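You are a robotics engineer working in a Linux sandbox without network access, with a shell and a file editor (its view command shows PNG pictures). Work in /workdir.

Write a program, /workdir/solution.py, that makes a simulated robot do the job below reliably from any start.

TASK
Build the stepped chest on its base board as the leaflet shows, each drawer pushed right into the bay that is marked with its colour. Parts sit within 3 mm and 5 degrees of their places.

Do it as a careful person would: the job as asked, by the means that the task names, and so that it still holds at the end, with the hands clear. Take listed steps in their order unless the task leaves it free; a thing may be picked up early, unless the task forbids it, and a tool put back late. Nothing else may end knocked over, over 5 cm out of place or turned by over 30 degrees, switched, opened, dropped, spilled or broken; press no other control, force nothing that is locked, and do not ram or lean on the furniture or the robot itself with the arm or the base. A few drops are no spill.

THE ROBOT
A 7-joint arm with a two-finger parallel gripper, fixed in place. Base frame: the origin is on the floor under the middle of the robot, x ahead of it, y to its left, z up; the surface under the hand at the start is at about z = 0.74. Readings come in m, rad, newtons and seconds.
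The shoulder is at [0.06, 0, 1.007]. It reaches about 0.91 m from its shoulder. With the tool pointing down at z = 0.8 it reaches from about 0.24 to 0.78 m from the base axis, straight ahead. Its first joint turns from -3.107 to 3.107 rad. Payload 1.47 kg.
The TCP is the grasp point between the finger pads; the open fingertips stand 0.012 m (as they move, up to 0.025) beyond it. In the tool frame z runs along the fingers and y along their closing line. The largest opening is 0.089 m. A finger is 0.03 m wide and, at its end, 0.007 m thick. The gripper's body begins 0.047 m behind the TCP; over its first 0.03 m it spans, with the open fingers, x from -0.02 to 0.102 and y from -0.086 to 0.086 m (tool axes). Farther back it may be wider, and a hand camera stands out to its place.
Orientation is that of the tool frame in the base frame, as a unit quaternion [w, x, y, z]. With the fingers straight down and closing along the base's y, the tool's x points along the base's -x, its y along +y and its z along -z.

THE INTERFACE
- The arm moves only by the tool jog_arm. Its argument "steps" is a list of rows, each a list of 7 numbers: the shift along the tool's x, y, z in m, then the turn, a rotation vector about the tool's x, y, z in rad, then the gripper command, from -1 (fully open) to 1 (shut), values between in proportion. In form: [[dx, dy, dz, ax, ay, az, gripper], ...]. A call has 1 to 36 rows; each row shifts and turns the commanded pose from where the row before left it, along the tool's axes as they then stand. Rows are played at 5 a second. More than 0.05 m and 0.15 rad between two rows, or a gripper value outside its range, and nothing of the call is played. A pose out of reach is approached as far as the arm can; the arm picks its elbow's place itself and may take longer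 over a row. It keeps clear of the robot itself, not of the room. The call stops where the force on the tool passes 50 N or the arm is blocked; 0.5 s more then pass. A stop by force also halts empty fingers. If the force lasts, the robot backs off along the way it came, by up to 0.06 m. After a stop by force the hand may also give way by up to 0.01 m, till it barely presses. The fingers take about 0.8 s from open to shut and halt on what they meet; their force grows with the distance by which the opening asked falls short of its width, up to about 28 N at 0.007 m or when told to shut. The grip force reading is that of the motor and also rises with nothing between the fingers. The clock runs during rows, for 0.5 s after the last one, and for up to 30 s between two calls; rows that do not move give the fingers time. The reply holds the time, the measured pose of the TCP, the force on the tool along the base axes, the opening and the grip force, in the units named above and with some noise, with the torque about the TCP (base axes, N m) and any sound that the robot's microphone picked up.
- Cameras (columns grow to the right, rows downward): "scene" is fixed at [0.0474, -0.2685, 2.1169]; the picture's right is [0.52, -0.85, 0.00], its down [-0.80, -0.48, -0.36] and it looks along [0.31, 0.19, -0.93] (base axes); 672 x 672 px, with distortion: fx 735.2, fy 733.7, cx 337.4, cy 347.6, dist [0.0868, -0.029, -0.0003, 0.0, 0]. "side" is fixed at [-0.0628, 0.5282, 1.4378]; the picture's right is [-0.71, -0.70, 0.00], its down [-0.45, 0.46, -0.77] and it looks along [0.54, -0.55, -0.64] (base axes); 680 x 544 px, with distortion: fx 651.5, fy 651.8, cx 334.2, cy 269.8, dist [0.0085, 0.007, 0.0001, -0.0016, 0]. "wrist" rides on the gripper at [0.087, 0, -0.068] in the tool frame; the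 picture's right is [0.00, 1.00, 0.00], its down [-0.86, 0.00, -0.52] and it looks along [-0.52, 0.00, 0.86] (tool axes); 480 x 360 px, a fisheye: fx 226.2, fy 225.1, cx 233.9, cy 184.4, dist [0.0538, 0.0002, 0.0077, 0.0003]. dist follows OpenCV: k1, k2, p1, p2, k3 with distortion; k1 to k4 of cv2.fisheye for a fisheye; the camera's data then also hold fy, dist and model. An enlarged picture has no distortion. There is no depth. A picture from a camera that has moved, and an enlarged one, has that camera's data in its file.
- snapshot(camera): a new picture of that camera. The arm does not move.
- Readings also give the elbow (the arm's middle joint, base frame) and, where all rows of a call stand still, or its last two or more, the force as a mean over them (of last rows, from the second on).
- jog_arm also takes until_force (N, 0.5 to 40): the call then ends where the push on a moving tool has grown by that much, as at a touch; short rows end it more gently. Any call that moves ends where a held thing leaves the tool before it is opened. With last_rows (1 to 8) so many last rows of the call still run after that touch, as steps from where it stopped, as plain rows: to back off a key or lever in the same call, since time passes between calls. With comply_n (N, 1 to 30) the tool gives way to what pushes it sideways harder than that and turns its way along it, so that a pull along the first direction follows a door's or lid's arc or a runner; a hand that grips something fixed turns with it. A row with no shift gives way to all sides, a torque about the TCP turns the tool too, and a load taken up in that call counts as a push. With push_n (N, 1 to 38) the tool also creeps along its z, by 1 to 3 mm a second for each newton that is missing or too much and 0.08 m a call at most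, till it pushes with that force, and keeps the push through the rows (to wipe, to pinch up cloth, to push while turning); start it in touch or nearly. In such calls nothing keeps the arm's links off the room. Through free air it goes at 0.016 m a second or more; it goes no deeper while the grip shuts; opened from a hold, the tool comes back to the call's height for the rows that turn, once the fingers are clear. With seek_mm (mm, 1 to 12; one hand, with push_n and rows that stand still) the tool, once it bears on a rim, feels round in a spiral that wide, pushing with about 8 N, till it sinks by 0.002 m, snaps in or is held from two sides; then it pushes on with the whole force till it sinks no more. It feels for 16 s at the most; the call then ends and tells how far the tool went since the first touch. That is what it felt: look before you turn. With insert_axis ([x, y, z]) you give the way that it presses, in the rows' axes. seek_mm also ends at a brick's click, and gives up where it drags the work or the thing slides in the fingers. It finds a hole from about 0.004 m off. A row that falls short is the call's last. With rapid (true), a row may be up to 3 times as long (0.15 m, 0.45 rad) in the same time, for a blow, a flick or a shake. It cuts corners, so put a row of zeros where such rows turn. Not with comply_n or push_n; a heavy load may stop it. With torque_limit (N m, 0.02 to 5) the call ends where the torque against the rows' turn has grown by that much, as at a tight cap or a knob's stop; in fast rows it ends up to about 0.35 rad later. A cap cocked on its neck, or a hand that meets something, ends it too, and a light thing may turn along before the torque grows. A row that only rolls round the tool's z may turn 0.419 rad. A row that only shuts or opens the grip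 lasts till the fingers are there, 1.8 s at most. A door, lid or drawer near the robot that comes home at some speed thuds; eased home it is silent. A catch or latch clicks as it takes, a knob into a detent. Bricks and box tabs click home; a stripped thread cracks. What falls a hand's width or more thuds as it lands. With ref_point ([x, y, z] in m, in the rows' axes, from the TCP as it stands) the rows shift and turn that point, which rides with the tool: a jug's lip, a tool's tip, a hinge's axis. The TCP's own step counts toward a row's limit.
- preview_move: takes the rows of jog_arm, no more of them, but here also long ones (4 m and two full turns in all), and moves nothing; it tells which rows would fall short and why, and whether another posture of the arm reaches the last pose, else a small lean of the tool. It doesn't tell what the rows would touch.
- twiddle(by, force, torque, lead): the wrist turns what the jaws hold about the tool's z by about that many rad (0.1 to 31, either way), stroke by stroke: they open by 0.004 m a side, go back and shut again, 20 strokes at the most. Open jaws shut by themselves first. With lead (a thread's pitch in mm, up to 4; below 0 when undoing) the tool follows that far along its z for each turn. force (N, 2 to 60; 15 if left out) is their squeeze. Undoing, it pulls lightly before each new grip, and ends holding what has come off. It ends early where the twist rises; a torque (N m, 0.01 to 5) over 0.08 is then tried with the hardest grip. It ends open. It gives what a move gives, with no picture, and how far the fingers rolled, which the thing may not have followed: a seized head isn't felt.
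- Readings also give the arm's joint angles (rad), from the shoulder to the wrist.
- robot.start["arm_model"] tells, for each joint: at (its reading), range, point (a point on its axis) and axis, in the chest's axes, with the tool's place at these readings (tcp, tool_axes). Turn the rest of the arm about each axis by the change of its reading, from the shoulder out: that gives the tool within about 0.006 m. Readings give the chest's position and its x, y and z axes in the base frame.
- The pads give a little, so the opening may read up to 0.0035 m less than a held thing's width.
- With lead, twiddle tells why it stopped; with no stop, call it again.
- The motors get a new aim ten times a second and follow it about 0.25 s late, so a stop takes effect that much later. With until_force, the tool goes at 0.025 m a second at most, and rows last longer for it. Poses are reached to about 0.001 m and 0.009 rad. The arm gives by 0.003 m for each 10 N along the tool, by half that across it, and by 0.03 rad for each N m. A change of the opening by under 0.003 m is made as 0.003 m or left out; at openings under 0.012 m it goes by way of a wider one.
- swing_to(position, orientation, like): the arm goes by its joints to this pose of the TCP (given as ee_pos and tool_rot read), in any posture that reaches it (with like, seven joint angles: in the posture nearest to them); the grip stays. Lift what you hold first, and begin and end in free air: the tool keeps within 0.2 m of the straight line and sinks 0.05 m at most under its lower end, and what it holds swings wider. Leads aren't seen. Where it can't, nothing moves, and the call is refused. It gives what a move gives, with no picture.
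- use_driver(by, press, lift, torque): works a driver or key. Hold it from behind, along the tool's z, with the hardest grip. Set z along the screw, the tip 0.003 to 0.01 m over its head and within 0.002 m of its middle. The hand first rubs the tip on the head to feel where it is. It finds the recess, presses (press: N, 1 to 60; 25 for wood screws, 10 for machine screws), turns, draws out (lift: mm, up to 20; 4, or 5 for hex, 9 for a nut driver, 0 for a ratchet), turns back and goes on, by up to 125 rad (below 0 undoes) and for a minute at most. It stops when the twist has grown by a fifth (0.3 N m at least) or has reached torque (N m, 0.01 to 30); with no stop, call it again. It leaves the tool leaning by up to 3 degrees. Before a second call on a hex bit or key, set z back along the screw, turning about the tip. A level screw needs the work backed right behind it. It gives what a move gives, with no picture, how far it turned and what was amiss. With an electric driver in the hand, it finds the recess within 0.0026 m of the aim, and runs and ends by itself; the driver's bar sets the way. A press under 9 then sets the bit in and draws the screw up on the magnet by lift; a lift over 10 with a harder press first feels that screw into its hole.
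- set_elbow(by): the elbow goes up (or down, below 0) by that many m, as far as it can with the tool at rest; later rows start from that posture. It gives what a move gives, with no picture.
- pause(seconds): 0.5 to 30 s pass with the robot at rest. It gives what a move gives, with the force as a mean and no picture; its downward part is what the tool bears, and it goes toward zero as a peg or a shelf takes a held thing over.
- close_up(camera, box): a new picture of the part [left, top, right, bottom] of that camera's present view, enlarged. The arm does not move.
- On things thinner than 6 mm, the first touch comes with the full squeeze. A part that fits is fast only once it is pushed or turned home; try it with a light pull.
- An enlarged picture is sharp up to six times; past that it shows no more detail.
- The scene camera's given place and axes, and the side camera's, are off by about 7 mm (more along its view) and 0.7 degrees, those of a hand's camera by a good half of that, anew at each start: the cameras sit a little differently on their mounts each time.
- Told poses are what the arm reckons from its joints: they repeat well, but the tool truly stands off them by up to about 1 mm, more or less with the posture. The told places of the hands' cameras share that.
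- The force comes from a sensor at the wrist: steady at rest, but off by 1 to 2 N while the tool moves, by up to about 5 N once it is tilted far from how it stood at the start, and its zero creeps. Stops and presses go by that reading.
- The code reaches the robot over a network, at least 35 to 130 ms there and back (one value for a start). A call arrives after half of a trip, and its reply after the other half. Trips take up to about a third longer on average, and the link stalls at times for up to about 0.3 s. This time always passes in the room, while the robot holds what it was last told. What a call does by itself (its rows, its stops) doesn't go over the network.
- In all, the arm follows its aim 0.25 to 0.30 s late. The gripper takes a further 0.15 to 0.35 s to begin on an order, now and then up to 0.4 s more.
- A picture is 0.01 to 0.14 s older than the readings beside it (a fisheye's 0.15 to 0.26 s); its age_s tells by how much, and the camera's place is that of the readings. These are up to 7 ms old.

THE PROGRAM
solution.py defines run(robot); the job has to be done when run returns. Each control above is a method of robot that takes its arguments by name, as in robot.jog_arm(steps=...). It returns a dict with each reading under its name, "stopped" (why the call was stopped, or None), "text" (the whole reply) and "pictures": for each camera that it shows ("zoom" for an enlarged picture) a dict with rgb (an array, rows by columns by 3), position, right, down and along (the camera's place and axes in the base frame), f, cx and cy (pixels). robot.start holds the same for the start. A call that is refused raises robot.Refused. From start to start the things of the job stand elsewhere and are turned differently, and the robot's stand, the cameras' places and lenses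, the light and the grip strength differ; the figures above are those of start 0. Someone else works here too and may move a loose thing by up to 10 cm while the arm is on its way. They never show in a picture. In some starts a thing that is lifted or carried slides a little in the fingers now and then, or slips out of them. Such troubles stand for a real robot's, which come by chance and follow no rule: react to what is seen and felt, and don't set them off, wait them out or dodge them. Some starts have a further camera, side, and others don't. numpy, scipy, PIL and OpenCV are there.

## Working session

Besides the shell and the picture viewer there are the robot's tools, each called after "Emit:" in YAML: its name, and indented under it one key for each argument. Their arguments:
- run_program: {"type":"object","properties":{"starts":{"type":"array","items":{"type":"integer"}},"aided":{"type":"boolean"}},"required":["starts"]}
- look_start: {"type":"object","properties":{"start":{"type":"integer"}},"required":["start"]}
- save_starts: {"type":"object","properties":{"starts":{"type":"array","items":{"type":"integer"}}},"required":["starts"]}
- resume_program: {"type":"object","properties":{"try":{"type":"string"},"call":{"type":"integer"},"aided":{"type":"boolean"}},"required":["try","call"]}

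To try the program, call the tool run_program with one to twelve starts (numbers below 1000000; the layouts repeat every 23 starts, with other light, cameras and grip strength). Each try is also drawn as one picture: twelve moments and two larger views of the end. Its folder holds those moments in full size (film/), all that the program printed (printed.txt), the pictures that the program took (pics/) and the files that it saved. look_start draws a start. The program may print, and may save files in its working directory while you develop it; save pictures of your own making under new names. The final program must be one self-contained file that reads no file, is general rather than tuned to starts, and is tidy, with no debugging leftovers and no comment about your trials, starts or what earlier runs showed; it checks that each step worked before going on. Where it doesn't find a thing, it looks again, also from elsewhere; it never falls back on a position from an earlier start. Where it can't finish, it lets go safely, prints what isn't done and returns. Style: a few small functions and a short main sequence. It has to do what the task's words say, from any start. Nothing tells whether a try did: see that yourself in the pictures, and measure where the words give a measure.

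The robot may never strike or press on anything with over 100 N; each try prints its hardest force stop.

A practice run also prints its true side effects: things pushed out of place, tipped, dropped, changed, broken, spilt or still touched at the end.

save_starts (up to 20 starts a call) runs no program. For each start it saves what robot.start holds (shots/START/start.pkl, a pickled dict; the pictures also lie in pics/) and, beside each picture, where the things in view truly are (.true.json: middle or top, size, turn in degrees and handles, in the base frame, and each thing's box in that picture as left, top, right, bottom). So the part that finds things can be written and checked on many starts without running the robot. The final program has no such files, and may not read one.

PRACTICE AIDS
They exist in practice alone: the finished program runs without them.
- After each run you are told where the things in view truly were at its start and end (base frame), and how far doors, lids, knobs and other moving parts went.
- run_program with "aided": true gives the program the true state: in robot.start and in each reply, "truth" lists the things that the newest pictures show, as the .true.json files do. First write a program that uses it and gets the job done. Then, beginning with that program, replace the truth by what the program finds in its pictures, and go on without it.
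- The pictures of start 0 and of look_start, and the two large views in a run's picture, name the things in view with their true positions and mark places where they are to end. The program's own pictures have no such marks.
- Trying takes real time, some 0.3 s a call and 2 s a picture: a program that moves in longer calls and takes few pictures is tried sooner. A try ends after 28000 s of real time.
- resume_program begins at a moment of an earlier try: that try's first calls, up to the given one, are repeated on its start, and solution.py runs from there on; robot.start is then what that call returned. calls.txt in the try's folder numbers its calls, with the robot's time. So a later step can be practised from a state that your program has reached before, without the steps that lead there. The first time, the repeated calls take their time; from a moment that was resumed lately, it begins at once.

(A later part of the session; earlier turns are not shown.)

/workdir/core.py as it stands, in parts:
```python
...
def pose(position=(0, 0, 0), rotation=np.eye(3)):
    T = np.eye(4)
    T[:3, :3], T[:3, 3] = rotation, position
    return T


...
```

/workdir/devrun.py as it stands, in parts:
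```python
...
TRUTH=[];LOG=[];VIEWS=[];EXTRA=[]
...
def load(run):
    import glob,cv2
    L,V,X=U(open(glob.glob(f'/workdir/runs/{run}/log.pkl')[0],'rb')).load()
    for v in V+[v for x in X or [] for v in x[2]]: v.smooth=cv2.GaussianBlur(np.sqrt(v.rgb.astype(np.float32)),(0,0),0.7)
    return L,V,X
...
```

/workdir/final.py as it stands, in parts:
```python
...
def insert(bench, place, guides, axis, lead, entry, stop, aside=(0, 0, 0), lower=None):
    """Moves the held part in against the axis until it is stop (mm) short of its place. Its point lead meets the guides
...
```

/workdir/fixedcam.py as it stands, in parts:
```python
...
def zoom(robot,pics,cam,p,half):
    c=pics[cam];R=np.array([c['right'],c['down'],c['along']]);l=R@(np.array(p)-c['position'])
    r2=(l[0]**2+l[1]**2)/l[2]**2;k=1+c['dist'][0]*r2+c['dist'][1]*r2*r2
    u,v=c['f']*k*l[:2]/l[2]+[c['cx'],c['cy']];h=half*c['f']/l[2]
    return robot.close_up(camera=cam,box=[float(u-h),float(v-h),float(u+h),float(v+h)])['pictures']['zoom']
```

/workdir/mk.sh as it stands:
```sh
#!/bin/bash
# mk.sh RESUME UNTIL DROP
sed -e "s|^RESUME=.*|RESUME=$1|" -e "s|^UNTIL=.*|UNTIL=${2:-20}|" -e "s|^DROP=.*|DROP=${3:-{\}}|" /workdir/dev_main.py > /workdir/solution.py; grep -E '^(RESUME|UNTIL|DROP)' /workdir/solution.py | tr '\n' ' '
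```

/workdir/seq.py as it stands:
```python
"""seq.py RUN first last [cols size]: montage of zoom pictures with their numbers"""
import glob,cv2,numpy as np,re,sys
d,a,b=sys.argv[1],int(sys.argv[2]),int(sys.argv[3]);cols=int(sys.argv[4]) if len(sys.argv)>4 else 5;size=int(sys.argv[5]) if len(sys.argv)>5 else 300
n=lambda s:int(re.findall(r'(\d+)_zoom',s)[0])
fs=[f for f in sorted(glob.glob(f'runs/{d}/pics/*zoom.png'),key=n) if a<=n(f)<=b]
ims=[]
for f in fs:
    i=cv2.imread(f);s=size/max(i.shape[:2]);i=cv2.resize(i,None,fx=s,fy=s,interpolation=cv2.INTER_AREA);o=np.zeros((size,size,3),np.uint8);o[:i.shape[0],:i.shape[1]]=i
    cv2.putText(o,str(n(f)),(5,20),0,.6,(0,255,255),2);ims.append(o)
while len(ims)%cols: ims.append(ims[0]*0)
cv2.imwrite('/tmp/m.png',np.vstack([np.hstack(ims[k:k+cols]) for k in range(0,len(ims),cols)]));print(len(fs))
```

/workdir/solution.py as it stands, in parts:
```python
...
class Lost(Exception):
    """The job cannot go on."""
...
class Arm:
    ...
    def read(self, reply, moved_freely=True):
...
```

```bash
cd /workdir && cat off.py devrun.py dev_main.py | head -150
```

```text
"""offline: a finished unaided run's calibration and pictures.  R=Run('070_start63'); R.view(n,opening)"""
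import glob,re,json,pickle,os,sys
sys.path.insert(0,'/workdir')
import numpy as np,cv2
from skills import *
np.set_printoptions(suppress=True,precision=1,linewidth=200)
class Run:
    def __init__(s,run):
        s.run=run;k=int(run.split('start')[1]);s.start=pickle.load(open(f'/workdir/shots/{k}/start.pkl','rb'))
        s.ns=sorted(int(re.findall(r'(\d+)_zoom',f)[0]) for f in glob.glob(f'/workdir/runs/{run}/pics/*zoom.png'))
        class R: start=s.start;Refused=ValueError
        s.arm=Arm(R);s.eye=Eye(s.arm);c=f'/tmp/cal_{run}.pkl'
        if os.path.exists(c): s.chest,s.eye.error=pickle.load(open(c,'rb'))
        else:
            it=iter(s.ns);s.arm.travel=s.arm.move=lambda *a,**k:None;s.eye.look=lambda *a:s.view(next(it))
            s.chest=calibrate(s.arm,s.eye);pickle.dump((s.chest,s.eye.error),open(c,'wb'))
    def view(s,n,opening=88.8):
        f=f'/workdir/runs/{s.run}/pics/{n:03d}_zoom';p=json.load(open(f+'.json'));p['rgb']=cv2.imread(f+'.png')[...,::-1].copy()
        s.arm.opening=opening;return View(p,s.eye)
    def place(s,k): return s.chest@shift(*PLAN[k].place)
    def solids(s,k): return [(s.chest@shift(z=-18),TABLE.blocks),(s.chest,BASE.blocks),(s.chest,UNDERLAY.blocks)]+[(s.place(j),PLAN[j].shape.blocks) for j in range(k)]
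    def tool(s,n): return inv(s.chest)@s.view(n).tool
def draw(view,items,size=500):
    im=view.rgb[...,::-1].copy();k=size/max(im.shape[:2]);im=cv2.resize(im,None,fx=k,fy=k,interpolation=cv2.INTER_CUBIC)
    for shape,T,bl,col in items:
        for p in edge_points(view,shape,T,bl)[1]: cv2.circle(im,tuple(np.rint((p+.5)*k-.5).astype(int)),1,col,-1)
    o=np.zeros((size,size,3),np.uint8);o[:im.shape[0],:im.shape[1]]=im[:size,:size];return o
def sheet(ims,cols,f='/tmp/m.png'):
    ims=list(ims)
    while len(ims)%cols: ims.append(ims[0]*0)
    cv2.imwrite(f,np.vstack([np.hstack(ims[k:k+cols]) for k in range(0,len(ims),cols)]))
def stocked(run):
    """the bench after take_stock, from the run's pictures"""
    import devrun,io,contextlib
    c=f'/tmp/bench_{run}.pkl'
    if not os.path.exists(c):
        R=Run(run);b=Bench(R.arm,PLAN);R.eye=b.eye;it=iter(R.ns);b.arm.travel=b.arm.move=lambda *a,**k:None;b.eye.look=lambda *a:R.view(next(it))
        b.take_stock()
        devrun.P(open(c,'wb')).dump({k:v for k,v in b.__dict__.items() if k not in('arm','eye','wanted')})
    return devrun.U(open(c,'rb')).load()
"""development hooks: logs every fit with its pictures"""
import sys,pickle,copy,traceback,time
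sys.path.insert(0,'/workdir')
import numpy as np
import core,vision
np.set_printoptions(suppress=True,precision=1,linewidth=200)
TRUTH=[];LOG=[];VIEWS=[];EXTRA=[]
_refine=vision.refine
def refine(views,shape,T,*a,**k):
    o=_refine(views,shape,T,*a,**k)
    if len(views)<=2 or 'examine' in [f.name for f in traceback.extract_stack(limit=3)]:
        ids=[]
        for v in views:
            if not hasattr(v,'nr'): v.nr=len(VIEWS);VIEWS.append(bare(v))
            ids.append(v.nr)
        LOG.append(dict(who=sys._getframe(1).f_code.co_name,ids=ids,shape=shape,T0=T,T=o[0],sup=o[1],a=a,k=k))
    return o
vision.refine=refine
def bare(v):
    w=copy.copy(v);w.smooth=None;w.eye=copy.copy(v.eye);w.eye.arm=None;w.eye.lens=None;return w
def dump():
    P(open('log.pkl','wb')).dump((LOG,VIEWS,EXTRA))
def load(run):
    import glob,cv2
    L,V,X=U(open(glob.glob(f'/workdir/runs/{run}/log.pkl')[0],'rb')).load()
    for v in V+[v for x in X or [] for v in x[2]]: v.smooth=cv2.GaussianBlur(np.sqrt(v.rgb.astype(np.float32)),(0,0),0.7)
    return L,V,X
class Counting:
    def __init__(s,robot,n=0):
        global CALLS;CALLS=open('trace.txt','w');s.__dict__.update(r=robot,n=n,start=robot.start,Refused=robot.Refused)
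    def __getattr__(s,k):
        f=getattr(s.r,k)
        def g(*a,**kw):
            s.n+=1;r=f(*a,**kw)
            if r.get('truth'): TRUTH[:]=r['truth']
            if 'ee_pos' in r and k!='close_up':
                who=[x.name for x in traceback.extract_stack()[-7:-1] if x.name not in('<genexpr>','move','go','g')][-3:]
                CALLS.write(f"{s.n} {k} {'/'.join(who)} p{(np.array(r['ee_pos'])*1e3).round(1)} q{' '.join(f'{x:.2f}' for x in r['joint angles'])} w{r['grip_width']*1e3:.1f} F{np.round(r['force'],1)} {r['stopped'] or ''} {r.get('sound','') or ''}\n");CALLS.flush()
            elif k=='preview_move' and 'fall short' in r['text']: CALLS.write(f"{s.n} {r['text'][:200]}\n")
            return r
        return g
def shapes():
    v=vision
    return [v.BASE,*v.UPRIGHTS.values(),*v.PANELS.values(),v.CREST,v.NARROW_TOP,v.WIDE_TOP,v.SHELF,v.DRAWER,v.UPRIGHT_RACK,v.PANEL_RACK,v.TABLE,v.LEAFLET,v.UNDERLAY,v.TOP_RAILS,v.SHELF_RAILS]
class P(pickle.Pickler):
    def persistent_id(s,o):
        for i,x in enumerate(shapes()):
            if o is x: return i
class U(pickle.Unpickler):
    def persistent_load(s,i): return shapes()[i]
def save(bench,tag):
    import skills
    a=bench.arm
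    st=dict(mount=(bench.eye.mount,bench.eye.readings),error=bench.eye.error,grip=a.grip,aim=a.aim,holding=a.holding,wanted=[skills.PLAN.index(p) for p in bench.wanted],start=dict(a.robot.start),
        extra={k:v for k,v in bench.__dict__.items() if k not in('arm','eye','wanted')})
    st['start']['pictures']={'wrist':st['start']['pictures']['wrist']}
    P(open(f'cp{tag}.pkl','wb')).dump(st)
def restore(robot,path):
    import skills
    st=U(open(path,'rb')).load();now=robot.start;robot.start=st['start']
    b=skills.Bench.__new__(skills.Bench);b.arm=core.Arm(robot);b.eye=core.Eye(b.arm)
    b.arm.read(now,False);b.arm.aim=st['aim'];b.arm.grip=st['grip'];b.arm.holding=st['holding'];b.eye.error=st['error']
    if 'mount' in st: b.eye.mount,b.eye.readings=st['mount']
    b.wanted=[skills.PLAN[i] for i in st['wanted']]
    b.failed=[];b.__dict__.update(st['extra']);return b
def drops(bench,table):
    """practice only: opens the fingers part of the way through a carry; table = {part index: share} or a probability"""
    import handling
    rng=np.random.default_rng(int(abs(bench.chest[0,3])*1e7))
    if not isinstance(table,dict): table={k:rng.uniform(0,1) for k in range(20) if rng.uniform()<table}
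    arm=bench.arm;go=arm.go
    def dropping(*path,**kw):
        k=len(bench.built)
        if sys._getframe(1).f_code.co_name=='carry' and k in table:
            go(*path[:1+int(table.pop(k)*(len(path)-1))],rest=0)
            arm.set_opening(arm.opening+10);arm.set_opening(0)
            raise core.Trouble('DROPPED')
        return go(*path,**kw)
    arm.go=dropping

def spy():
    """aided practice: prints the in-hand estimate against the truth"""
    import handling
    mh=handling.measure_held
    def m(bench,trust):
        h=mh(bench,trust);name,shape,_=bench.load
        T=bench.arm.pose@h;c=core.apply(T,shape.middle)
        ts=[t for t in TRUTH if np.linalg.norm(np.array(t['centre'])-c)<.02]
        if ts:
            t=min(ts,key=lambda t:np.linalg.norm(np.array(t['centre'])-c))
            print('<',((np.array(t['centre'])-c)@bench.chest[:3,:3]*1e3).round(1),'tilt',t.get('tilt'),round(np.degrees(np.arccos(min(1,abs(T[2,2])))),1),'>',end=' ')
        return h
    handling.measure_held=m

def spy_slot():
    """aided practice: at the mouth, where the held part truly is against the nearest true slot, and what is believed"""
    import handling
    lu,mg=handling.line_up,handling.measure_guides;slots=[]
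    def guides(bench,gs,point):
        D=mg(bench,gs,point)
        if gs and gs[0].name=='slot': print('\n    G',(D[:3,3]@bench.chest[:3,:3]*1e3).round(1),end=' ')
        return D
    def line(bench,stand,mouth,lead,way):
        h=lu(bench,stand,mouth,lead,way);name,shape,_=bench.load
        T=bench.arm.pose@h;c=core.apply(T,shape.middle)
        ts=[t for t in TRUTH if t['name']==name]
        if ts and SLOTS:
            t=ts[0];s=min(SLOTS,key=lambda s:np.linalg.norm((np.array(s['centre'])-c)[:2]))
            d=np.array(t['centre'])-s['centre']
            if np.linalg.norm(d[:2])<.02:
```

```bash
cd /workdir && awk '$2>90 && $2<=170' runs/075_start91/calls.txt | awk '{printf "%s:%s:%s ", $1,$2,substr($4,1,3)}'; echo; cp -r runs/075_start91/pics /tmp/p91 ; python3 - <<'E'
import glob,json,re,numpy as np,sys
sys.path.insert(0,'/workdir')
from core import *
np.set_printoptions(suppress=True,precision=3,linewidth=200)
n=lambda s:int(re.findall(r'(\d+)_zoom',s)[0])
mount=pose([0.087,0,-0.068],np.array([[0,1,0],[-.86,0,-.52],[-.52,0,.86]]).T)
fs=sorted(glob.glob('runs/075_start91/pics/*zoom.json'),key=n)
for f in fs:
    if 55<=n(f)<=260:
        p=json.load(open(f)); print(n(f),np.array(p['position']),np.array(p['along']),end=' | ' if n(f)%2 else '\n')
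E
```

```text
62:92.7:jog 63:98.7:swi 64:101.2:jog 65:101.3:clo 66:102.5:jog 67:104.6:jog 68:106.5:jog 69:108.5:jog 70:108.7:pre 71:112.6:jog 72:112.7:clo 73:112.9:clo 74:113.8:jog 75:115.3:jog 76:116.6:jog 77:117.9:jog 78:119.1:jog 79:120.4:jog 80:121.7:jog 81:121.8:clo 82:125.0:jog 83:126.7:jog 84:128.7:jog 85:130.8:jog 86:130.9:clo 87:132.9:jog 88:134.4:swi 89:136.8:jog 90:136.9:clo 91:138.3:jog 92:140.4:jog 93:142.5:jog 94:144.6:jog 95:144.7:pre 96:148.8:jog 97:149.1:pre 98:150.8:jog 99:151.4:pre 100:156.7:jog 101:157.4:pre 102:159.7:jog 103:161.6:jog 104:163.6:jog 105:165.3:jog 106:169.5:swi 
56 [ 0.659 -0.021  1.063] [ 0.086  0.132 -0.988]
61 [ 0.536 -0.373  1.063] [ 0.13  -0.088 -0.988] | 62 [ 0.536 -0.373  1.063] [ 0.13  -0.088 -0.988]
63 [ 0.536 -0.373  1.063] [ 0.13  -0.088 -0.988] | 64 [ 0.536 -0.373  1.063] [ 0.13  -0.088 -0.988]
65 [ 0.536 -0.373  1.063] [ 0.13  -0.088 -0.988] | 70 [ 0.521 -0.51   1.063] [ 0.137  0.06  -0.989]
71 [ 0.521 -0.51   1.063] [ 0.137  0.06  -0.989] | 72 [ 0.521 -0.51   1.063] [ 0.136  0.06  -0.989]
73 [ 0.521 -0.51   1.063] [ 0.136  0.06  -0.989] | 74 [ 0.521 -0.51   1.063] [ 0.136  0.06  -0.989]
80 [0.649 0.079 1.009] [ 0.451  0.253 -0.856]
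89 [ 0.478 -0.045  0.984] [ 0.517  0.005 -0.856] | 90 [ 0.478 -0.045  0.984] [ 0.517  0.005 -0.856]
99 [ 0.478 -0.045  0.973] [ 0.516  0.005 -0.856] | 105 [ 0.478 -0.044  1.002] [ 0.517  0.005 -0.856] | 110 [ 0.68  -0.018  0.995] [ 0.576  0.321 -0.752]
132 [ 0.681 -0.006  1.155] [-0.335  0.004 -0.942]
135 [ 0.667 -0.165  1.145] [-0.336  0.422 -0.842] | 138 [ 0.709 -0.005  1.118] [-0.682  0.003 -0.731]
142 [0.668 0.155 1.145] [-0.335 -0.416 -0.845]
145 [ 0.473 -0.005  1.139] [ 0.519  0.008 -0.855] | 149 [ 0.682 -0.007  1.154] [-0.338  0.005 -0.941] | 152 [ 0.667 -0.16   1.145] [-0.333  0.417 -0.845]
155 [ 0.708 -0.008  1.119] [-0.675  0.01  -0.738] | 158 [0.67  0.146 1.145] [-0.334 -0.409 -0.849]
162 [ 0.503 -0.006  1.139] [ 0.517 -0.003 -0.856]
167 [0.645 0.003 0.944] [ 0.213  0.333 -0.919] | 184 [0.566 0.014 0.896] [ 0.001 -1.     0.016]
185 [0.566 0.014 0.896] [ 0.    -1.     0.017] | 189 [0.565 0.015 0.896] [ 0.004 -1.     0.007] | 192 [0.565 0.013 0.895] [ 0.002 -1.     0.02 ]
197 [0.565 0.015 0.9  ] [ 0.009 -0.998 -0.058] | 198 [0.565 0.015 0.9  ] [ 0.009 -0.998 -0.058]
203 [0.565 0.015 0.899] [ 0.016 -0.999 -0.052] | 204 [0.566 0.015 0.899] [ 0.015 -0.999 -0.051]
209 [0.566 0.015 0.9  ] [ 0.012 -0.998 -0.055] | 210 [0.566 0.015 0.9  ] [ 0.013 -0.998 -0.055]
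215 [0.566 0.015 0.899] [ 0.01  -0.999 -0.054] | 216 [0.565 0.015 0.899] [ 0.011 -0.999 -0.054]
221 [0.566 0.011 0.954] [-0.009 -0.871 -0.492] | 222 [0.566 0.011 0.954] [-0.009 -0.871 -0.492]
233 [0.566 0.011 0.941] [-0.008 -0.872 -0.49 ] | 236 [0.566 0.011 0.953] [-0.008 -0.872 -0.49 ]
241 [0.563 0.016 0.922] [ 0.008 -0.939 -0.345] | 252 [ 0.602 -0.111  1.155] [-0.328  0.067 -0.942]
255 [ 0.571 -0.274  1.145] [-0.256  0.47  -0.845] | 258 [ 0.695 -0.127  1.12 ] [-0.665  0.125 -0.736]
```

Emit:
save_starts:
  starts: [91,86]

```text
shots/91: start.pkl, pics/000_scene.true.json, pics/000_wrist.true.json, pics/000_side.true.json
shots/86: start.pkl, pics/000_scene.true.json, pics/000_wrist.true.json, pics/000_side.true.json
```

```bash
cd /workdir && cat dev_main.py; sed -n 1,148p core.py | grep -v '^$' | head -130
```

```text
import sys,time
sys.path.insert(0,'/workdir')
import devrun
from skills import *
RESUME=None
UNTIL=20
DROP={}
def run(robot):
    robot=devrun.Counting(robot);out=sys.stdout;sys.stdout=open('dbg.txt','w',buffering=1)
    try:
        import json,os
        sf='/workdir/runs/'+str(RESUME).split('/')[0]+'/slots.json'
        devrun.SLOTS[:]=json.load(open(sf)) if os.path.exists(sf) else [t for t in robot.start.get('truth',[]) if 'panel' in t['name'] or 'crest' in t['name']]
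        json.dump(devrun.SLOTS,open('slots.json','w'))
        if RESUME: bench=devrun.restore(robot,'/workdir/runs/'+RESUME.rstrip('!')+'.pkl')
        else: bench=Bench(Arm(robot),PLAN);bench.take_stock();devrun.save(bench,0);print(f'cp0@{robot.n}')
        if RESUME and RESUME.endswith('cpc'): bench.arm.aim=bench.arm.pose # AIMFIX
        if RESUME and UNTIL==21:
            a=bench.arm;a.aim=a.pose;a.grip=1-2*a.opening/FULL_OPENING;bench.stock=[];bench.wanted=[]
            bench.built=[Thing(p.name,p.shape,bench.chest@shift(*p.place)) for p in PLAN]
        if RESUME and RESUME.endswith('!'):
            a=bench.arm;a.aim=a.pose;a.holding=0;bench.forget([t for t in bench.stock if t.name==bench.wanted[0].name][0]);back_off(bench)
        if RESUME:
            hunt_=Bench.hunt;misses=[0]
            def limited(*a):
                hunt_(*a);misses[0]=(misses[0]+1)*bool(bench.lacking())
                if misses[0]>3: raise Lost('dev: too many hunts')
            Bench.hunt=limited
        devrun.spy();devrun.spy_slot();devrun.drops(bench,DROP)
        for k,part in list(enumerate(PLAN))[len(bench.built):UNTIL]:
            fit(bench,part)
            devrun.save(bench,k+1)
            print(f' cp{k+1}@{robot.n} v{len(devrun.VIEWS)}')
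        if UNTIL>=20: look_over(bench);finish(bench);print()
    except (Trouble,Lost) as e: print('TROUBLE',e);devrun.save(bench,'x');print('cpx@',robot.n)
    finally:
        devrun.dump();print('cpu',round(time.process_time()));sys.stdout=out
        L=open('dbg.txt').read().split('\n');print('built',len(bench.built),'|',' | '.join(l[3:l.index('@')+5] for l in L if l.startswith('!!'))[:700],[l[l.index('TROUBLE'):] for l in L if 'TROUBLE' in l],L[-2])
"""Builds the stepped chest with the hand camera: find, grip, measure in the hand, fit, check."""
from contextlib import suppress
import cv2
import numpy as np
from scipy.optimize import least_squares
from scipy.spatial.transform import Rotation
MM = 1e-3
FULL_OPENING = 88.8
SHOULDER = np.array([0.06, 0, 1.007])
class Trouble(Exception):
    """A step did not work; it may be tried again."""
class OutOfReach(Trouble):
    """The arm does not get to a pose."""
class Restaged(Exception):
    """A part has been put down elsewhere on purpose; the step begins anew."""
class Lost(Exception):
    """The job cannot go on."""
# ---------------------------------------------------------------- poses
def pose(position=(0, 0, 0), rotation=np.eye(3)):
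    T = np.eye(4)
    T[:3, :3], T[:3, 3] = rotation, position
    return T
def shift(x=0, y=0, z=0):
    """A translation in millimetres."""
    return pose(np.array([x, y, z]) * MM)
def turn(x=0, y=0, z=0):
    """A rotation by a rotation vector in radians."""
    return pose(rotation=Rotation.from_rotvec([x, y, z]).as_matrix())
def step_pose(step):
    return pose(step[:3]) @ turn(*step[3:6])
def step_between(A, B):
    """Shift and rotation vector that lead from A to B, in A's axes."""
    D = inv(A) @ B
    return np.r_[D[:3, 3], Rotation.from_matrix(D[:3, :3]).as_rotvec()]
def inv(T):
    return pose(-T[:3, :3].T @ T[:3, 3], T[:3, :3].T)
def apply(T, points):
    return np.asarray(points) @ T[:3, :3].T + T[:3, 3]
def unit(vectors):
    return vectors / (np.linalg.norm(vectors, axis=-1, keepdims=True) + 1e-12)
def wrapped(angle):
    return (angle + np.pi) % (2 * np.pi) - np.pi
def heading(T, axis=0):
    return np.arctan2(T[1, axis], T[0, axis])
def hand(camera_side, lean=0.0):
    """Fingers down, the camera towards that azimuth, the wrist leaning towards the camera."""
    return turn(z=camera_side) @ turn(y=lean) @ turn(x=np.pi)
def tip_length(opening):
    """How far (mm) the fingertips stand beyond the TCP at this opening (mm)."""
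    return np.sqrt(55 ** 2 - (opening / 2 - 8.94) ** 2) - 30
def finger_blocks(opening, play=0):
    """The fingers, their links and the gripper's body in the tool frame, from this opening to play mm wider."""
    tip, inner, outer = tip_length(opening), opening / 2 + 0.6, min(opening + play, FULL_OPENING) / 2
    blocks = [(-23, 23, -56, 56, -150, -46)]
    for side in (-1, 1):
        blocks += [(-15, 15, *sorted([side * inner, side * (outer + 8)]), tip - 43, tip),
                   (-9, 9, *sorted([side * inner, side * (outer + 13)]), tip - 43, tip - 7),
                   (-15, 15, *sorted([side * inner, side * (outer + 42)]), -70, tip - 43)]
    return np.array(blocks).reshape(-1, 3, 2) * MM
def hand_blocks(opening, play=0):
    """The whole hand: the fingers, the camera, the box on its other side and the wrist."""
    rest = [(20, 104, -26, 26, -110, -45), (-58, -20, -36, 36, -124, -83), (-50, 50, -50, 50, -330, -122)]
    return np.concatenate([finger_blocks(opening, play), np.reshape(rest, (-1, 3, 2)) * MM])
def forearm(T):
    """The room that the wrist and the forearm may take up with the tool at T, as a pose and blocks."""
    wrist = apply(T, [0, 0, -0.247])
    run = SHOULDER - wrist
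    frame = pose(wrist) @ turn(z=np.arctan2(run[1], run[0])) @ turn(y=-np.arcsin(unit(run)[2]))
    return frame, np.array([[(-0.07, np.linalg.norm(run)), (-0.09, 0.09), (-0.085, 0.085)]])
def box_corners(bounds):
    return np.array(np.meshgrid(*bounds)).reshape(3, -1).T
def boxes(solids):
    """Middles, axes and half sizes of all blocks in a list of (pose, blocks)."""
    listed = [(apply(T, blocks.mean(2)), np.tile(T[:3, :3].T, (len(blocks), 1, 1)), np.ptp(blocks, axis=2) / 2)
              for T, blocks in solids]
    return [np.concatenate(column) for column in zip(*listed)]
def gap(first, second, enough=20):
    """The least distance (mm, up to enough) between two sets of boxes, by separating axes; below 0 if they overlap."""
    (middle_a, axes_a, half_a), (middle_b, axes_b, half_b) = first, second
    span = (half_a[:, None] @ abs(axes_a)) + (half_b[:, None] @ abs(axes_b))[:, 0]
    i, j = np.nonzero((abs(middle_a[:, None] - middle_b) - span < enough * MM).all(-1))
    a, b = axes_a[i], axes_b[j]
    crossed = np.cross(a[:, :, None], b[:, None]).reshape(-1, 9, 3) + 1e-7
    axes = np.concatenate([a, b, unit(crossed)], 1)
    reach = abs(axes @ a.swapaxes(1, 2)) @ half_a[i, :, None] + abs(axes @ b.swapaxes(1, 2)) @ half_b[j, :, None]
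    apart = (abs(axes @ (middle_a[i] - middle_b[j])[..., None]) - reach).max(1)
    return apart.min(initial=enough * MM) / MM
def sweep(A, B, corners, extra_turns=0):
    """Poses about 20 mm apart along straight lines through the corners, turning from A's attitude to B's on the way."""
    swing = wrapped(heading(B, 1) - heading(A, 1)) + 2 * np.pi * extra_turns
    tilt = step_between(turn(z=swing) @ A, B)[3:]
    along = np.r_[0, np.cumsum(np.linalg.norm(np.diff(corners, axis=0), axis=1) + 1e-6)]
    count = int(max(along[-1] / (20 * MM), abs(swing) / 0.15, np.linalg.norm(tilt) / 0.15)) + 1
    for share in np.arange(count + 1) / count:
        position = [np.interp(share * along[-1], along, values) for values in np.transpose(corners)]
        yield pose(position) @ turn(z=share * swing) @ pose(rotation=A[:3, :3]) @ turn(*share * tilt)
# ---------------------------------------------------------------- the arm
```

```bash
cd /workdir && python3 - <<'E'
import re
s=open('devrun.py').read()
if 'CAP' not in s:
    s=s.replace("            s.n+=1;r=f(*a,**kw)\n","            if s.n>=CAP[0]: raise core.Lost('dev: cap')\n            s.n+=1;r=f(*a,**kw)\n")
    s=s.replace("TRUTH=[];","CAP=[10**6];TRUTH=[];")
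    s=s.replace("elif k=='preview_move' and 'fall short' in r['text']: CALLS","elif k=='preview_move': CALLS")
    s=s.replace("{r.get('sound','') or ''}\\n\")","{r.get('sound','') or ''} {r['text'][:0]}\\n\")")
    open('devrun.py','w').write(s)
E
./mk.sh None 2; sed -i 's/^DROP=.*/DROP={};devrun.CAP[0]=106/' solution.py
```

```text
RESUME=None UNTIL=2 DROP={} 
```

Emit:
run_program:
  starts: [91]

```text
start 91: the program ran to its end; ended at 169 s after 106 calls; force stops 0; side effects: none; picture: runs/077_start91/film.png
truly, at the start (base frame, m): tall end upright middle [0.725, 0.121, 0.819], turned -61.0 degrees; tall inner upright middle [0.774, 0.032, 0.819], turned -61.0 degrees; medium upright middle [0.702, 0.163, 0.797], turned -61.0 degrees; short upright middle [0.749, 0.077, 0.775], turned -61.0 degrees; tall back panel middle [0.657, -0.42, 0.807], turned -96.0 degrees; medium back panel middle [0.664, -0.35, 0.787], turned -96.0 degrees; short back panel middle [0.65, -0.489, 0.775], turned -96.0 degrees; wide top board middle [0.392, 0.29, 0.764], turned -88.0 degrees; narrow top board middle [0.395, 0.186, 0.764], turned -88.0 degrees; narrow top board middle [0.398, 0.093, 0.764], turned -88.0 degrees; crest strip middle [0.643, -0.559, 0.77], turned -96.0 degrees; blue chest drawer middle [0.548, -0.436, 0.758], turned 98.0 degrees; shelf board middle [0.504, 0.28, 0.763], turned -90.0 degrees; blue chest drawer middle [0.437, -0.307, 0.758], turned -109.0 degrees; shelf board middle [0.504, 0.195, 0.763], turned -90.0 degrees; blue chest drawer middle [0.393, -0.498, 0.758], turned -86.0 degrees
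truly, at the end (base frame, m): tall end upright middle [0.566, -0.044, 0.819], turned -90.0 degrees; tall inner upright middle [0.566, -0.103, 0.819], turned -90.0 degrees; medium upright middle [0.702, 0.163, 0.797], turned -61.0 degrees; short upright middle [0.749, 0.077, 0.775], turned -61.0 degrees; tall back panel middle [0.657, -0.42, 0.807], turned -96.0 degrees; medium back panel middle [0.664, -0.35, 0.787], turned -96.0 degrees; short back panel middle [0.65, -0.489, 0.775], turned -96.0 degrees; wide top board middle [0.392, 0.29, 0.764], turned -88.0 degrees; narrow top board middle [0.395, 0.186, 0.764], turned -88.0 degrees; narrow top board middle [0.398, 0.093, 0.764], turned -88.0 degrees; crest strip middle [0.643, -0.559, 0.77], turned -96.0 degrees; blue chest drawer middle [0.548, -0.436, 0.758], turned 98.0 degrees; shelf board middle [0.504, 0.28, 0.763], turned -90.0 degrees; blue chest drawer middle [0.437, -0.307, 0.758], turned -109.0 degrees; shelf board middle [0.504, 0.195, 0.763], turned -90.0 degrees; blue chest drawer middle [0.393, -0.498, 0.758], turned -86.0 degrees
built 2 |  [] cpu 33
```

```bash
cd /workdir; tail -22 runs/077_start91/trace.txt; cat > solution.py <<'E'
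import sys
sys.path.insert(0,'/workdir')
def run(robot):
    print(robot.start['text'])
E
```

```text
79 jog_arm insert/press/glide p[564.  -43.6 898.6] q1.06 0.56 -1.31 1.98 0.62 1.09 2.62 w9.0 F[-0.6 -0.6  0. ]   
80 jog_arm insert/press/glide p[564.3 -42.9 891.3] q1.05 0.57 -1.29 1.98 0.63 1.07 2.62 w9.0 F[-0.4 -0.6  3.6]   
81 jog_arm fit_upright/let_go/set_opening p[564.  -42.9 889.1] q1.04 0.57 -1.29 1.99 0.64 1.07 2.62 w17.2 F[-0.3 -0.3  0.4]   
82 jog_arm fit_upright/let_go/glide p[563.4 -43.6 934.4] q1.10 0.52 -1.38 1.93 0.56 1.16 2.66 w17.2 F[ 0.  -0.1  0.2]   
84 jog_arm travel/cross/rise p[ 563.4  -43.5 1070.3] q1.13 0.44 -1.51 1.62 0.44 1.50 2.74 w21.1 F[ 0.2 -0.2 -0.1]   
85 swing_to travel/cross/swing p[ 610.1   23.2 1070. ] q0.61 0.32 -0.71 1.42 0.21 1.48 2.54 w21.1 F[ 0.  -0.2  0.4]   
86 jog_arm grip/travel/dropping p[763.9  30.  941.7] q0.32 0.82 -0.55 1.05 0.52 1.23 2.44 w21.1 F[-0.2  0.   0.3]   
88 jog_arm take/grip/dropping p[764.4  29.5 921.6] q0.33 0.83 -0.55 1.09 0.53 1.18 2.42 w21.1 F[-0.5  0.1  0.4]   
89 jog_arm fit_upright/take/grip p[763.7  29.6 891.1] q0.34 0.85 -0.54 1.15 0.55 1.11 2.41 w21.1 F[-0.2  0.   0.1]   
90 jog_arm take/grip/set_opening p[763.7  29.6 891.2] q0.34 0.85 -0.54 1.15 0.55 1.11 2.41 w9.0 F[-0.1  0.   0.2]   
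91 jog_arm take/grip/dropping p[763.6  29.2 926.2] q0.33 0.83 -0.55 1.09 0.52 1.19 2.43 w9.0 F[-0.2 -0.1 -0.5]   
92 every row is in reach
93 jog_arm insert/carry/dropping p[ 554.8 -101.4  918.7] q0.66 0.09 -0.89 2.17 0.16 0.75 2.81 w9.0 F[-0.2 -0.1 -0.2]   
96 jog_arm line/line_up/dropping p[ 555.3 -100.1  914.3] q0.66 0.10 -0.89 2.17 0.17 0.74 2.81 w9.0 F[-0.2  0.1 -0.3]   
97 jog_arm line/line_up/settle p[ 555.4 -100.7  906.3] q0.65 0.12 -0.88 2.18 0.20 0.72 2.79 w9.0 F[-0.2 -0.1 -0.3]   
98 jog_arm line_up/settle/dropping p[554.9 -99.5 906.4] q0.66 0.12 -0.88 2.19 0.19 0.72 2.79 w9.0 F[-0.1  0.  -0.1]   
99 jog_arm line_up/settle/dropping p[556.3 -99.9 906.1] q0.65 0.12 -0.88 2.18 0.20 0.72 2.78 w9.0 F[-0.3 -0.3 -0.4]   
100 jog_arm line_up/settle/dropping p[ 555.4 -100.3  906.8] q0.65 0.12 -0.88 2.18 0.19 0.72 2.79 w9.0 F[-0.3  0.  -0.4]   
102 jog_arm insert/press/glide p[ 555.3 -100.3  898. ] q0.64 0.14 -0.87 2.19 0.22 0.70 2.77 w9.0 F[-0.2  0.1 -0.3]   
103 jog_arm insert/press/glide p[ 555.5 -100.4  891.4] q0.64 0.15 -0.86 2.20 0.24 0.68 2.75 w9.0 F[-1.4  0.2  2.6]   
104 jog_arm fit_upright/let_go/set_opening p[ 555.6 -100.3  890.3] q0.64 0.16 -0.86 2.20 0.25 0.68 2.75 w17.2 F[-0.2  0.   0.2]   
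105 jog_arm fit_upright/let_go/glide p[ 555.9 -100.5  935.3] q0.66 0.06 -0.89 2.14 0.11 0.79 2.85 w17.2 F[-0.2 -0.1  0.2]   
```

Emit:
resume_program:
  try: "075_start91"
  call: 96

```text
start 91: the program ran to its end; ended at 149 s after 0 calls; force stops 0; side effects: chest upright is still touched; picture: runs/078_start91/film.png
truly, at the start (base frame, m): tall end upright middle [0.725, 0.121, 0.819], turned -61.0 degrees; tall inner upright middle [0.774, 0.032, 0.819], turned -61.0 degrees; medium upright middle [0.702, 0.163, 0.797], turned -61.0 degrees; short upright middle [0.749, 0.077, 0.775], turned -61.0 degrees; tall back panel middle [0.657, -0.42, 0.807], turned -96.0 degrees; medium back panel middle [0.664, -0.35, 0.787], turned -96.0 degrees; short back panel middle [0.65, -0.489, 0.775], turned -96.0 degrees; wide top board middle [0.392, 0.29, 0.764], turned -88.0 degrees; narrow top board middle [0.395, 0.186, 0.764], turned -88.0 degrees; narrow top board middle [0.398, 0.093, 0.764], turned -88.0 degrees; crest strip middle [0.643, -0.559, 0.77], turned -96.0 degrees; blue chest drawer middle [0.548, -0.436, 0.758], turned 98.0 degrees; shelf board middle [0.504, 0.28, 0.763], turned -90.0 degrees; blue chest drawer middle [0.437, -0.307, 0.758], turned -109.0 degrees; shelf board middle [0.504, 0.195, 0.763], turned -90.0 degrees; blue chest drawer middle [0.393, -0.498, 0.758], turned -86.0 degrees
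truly, at the end (base frame, m): tall end upright middle [0.565, -0.044, 0.819], turned -90.0 degrees; tall inner upright middle [0.577, -0.101, 0.833], turned -90.0 degrees; medium upright middle [0.702, 0.163, 0.797], turned -61.0 degrees; short upright middle [0.749, 0.077, 0.775], turned -61.0 degrees; tall back panel middle [0.657, -0.42, 0.807], turned -96.0 degrees; medium back panel middle [0.664, -0.35, 0.787], turned -96.0 degrees; short back panel middle [0.65, -0.489, 0.775], turned -96.0 degrees; wide top board middle [0.392, 0.29, 0.764], turned -88.0 degrees; narrow top board middle [0.395, 0.186, 0.764], turned -88.0 degrees; narrow top board middle [0.398, 0.093, 0.764], turned -88.0 degrees; crest strip middle [0.643, -0.559, 0.77], turned -96.0 degrees; blue chest drawer middle [0.548, -0.436, 0.758], turned 98.0 degrees; shelf board middle [0.504, 0.28, 0.763], turned -90.0 degrees; blue chest drawer middle [0.437, -0.307, 0.758], turned -109.0 degrees; shelf board middle [0.504, 0.195, 0.763], turned -90.0 degrees; blue chest drawer middle [0.393, -0.498, 0.758], turned -86.0 degrees
time_s: 148.8
ee_pos: [0.5565, -0.1016, 0.9205]
tool_rot: [0.091, 0.0, 0.996, 0.002]
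force: [-0.6, 0.2, 6.6]
mean force: [-0.8, 0.07, 6.54]
torque: [0.03, 0.06, -0.01]
grip_width: 0.0094
grasp_force: 26.9
joint angles: [0.658, 0.093, -0.888, 2.164, 0.169, 0.747, 2.806]
elbow: [0.132, 0.0051, 1.2962]
joints allow a turn about the tool's z of: [0.873, -5.76]
chest position: [-0.0002, 0.0, 1.0071]
chest axes: [[1.0, 0.0, 0.0001], [0.0, 1.0, 0.0], [-0.0001, 0.0, 1.0]]
```

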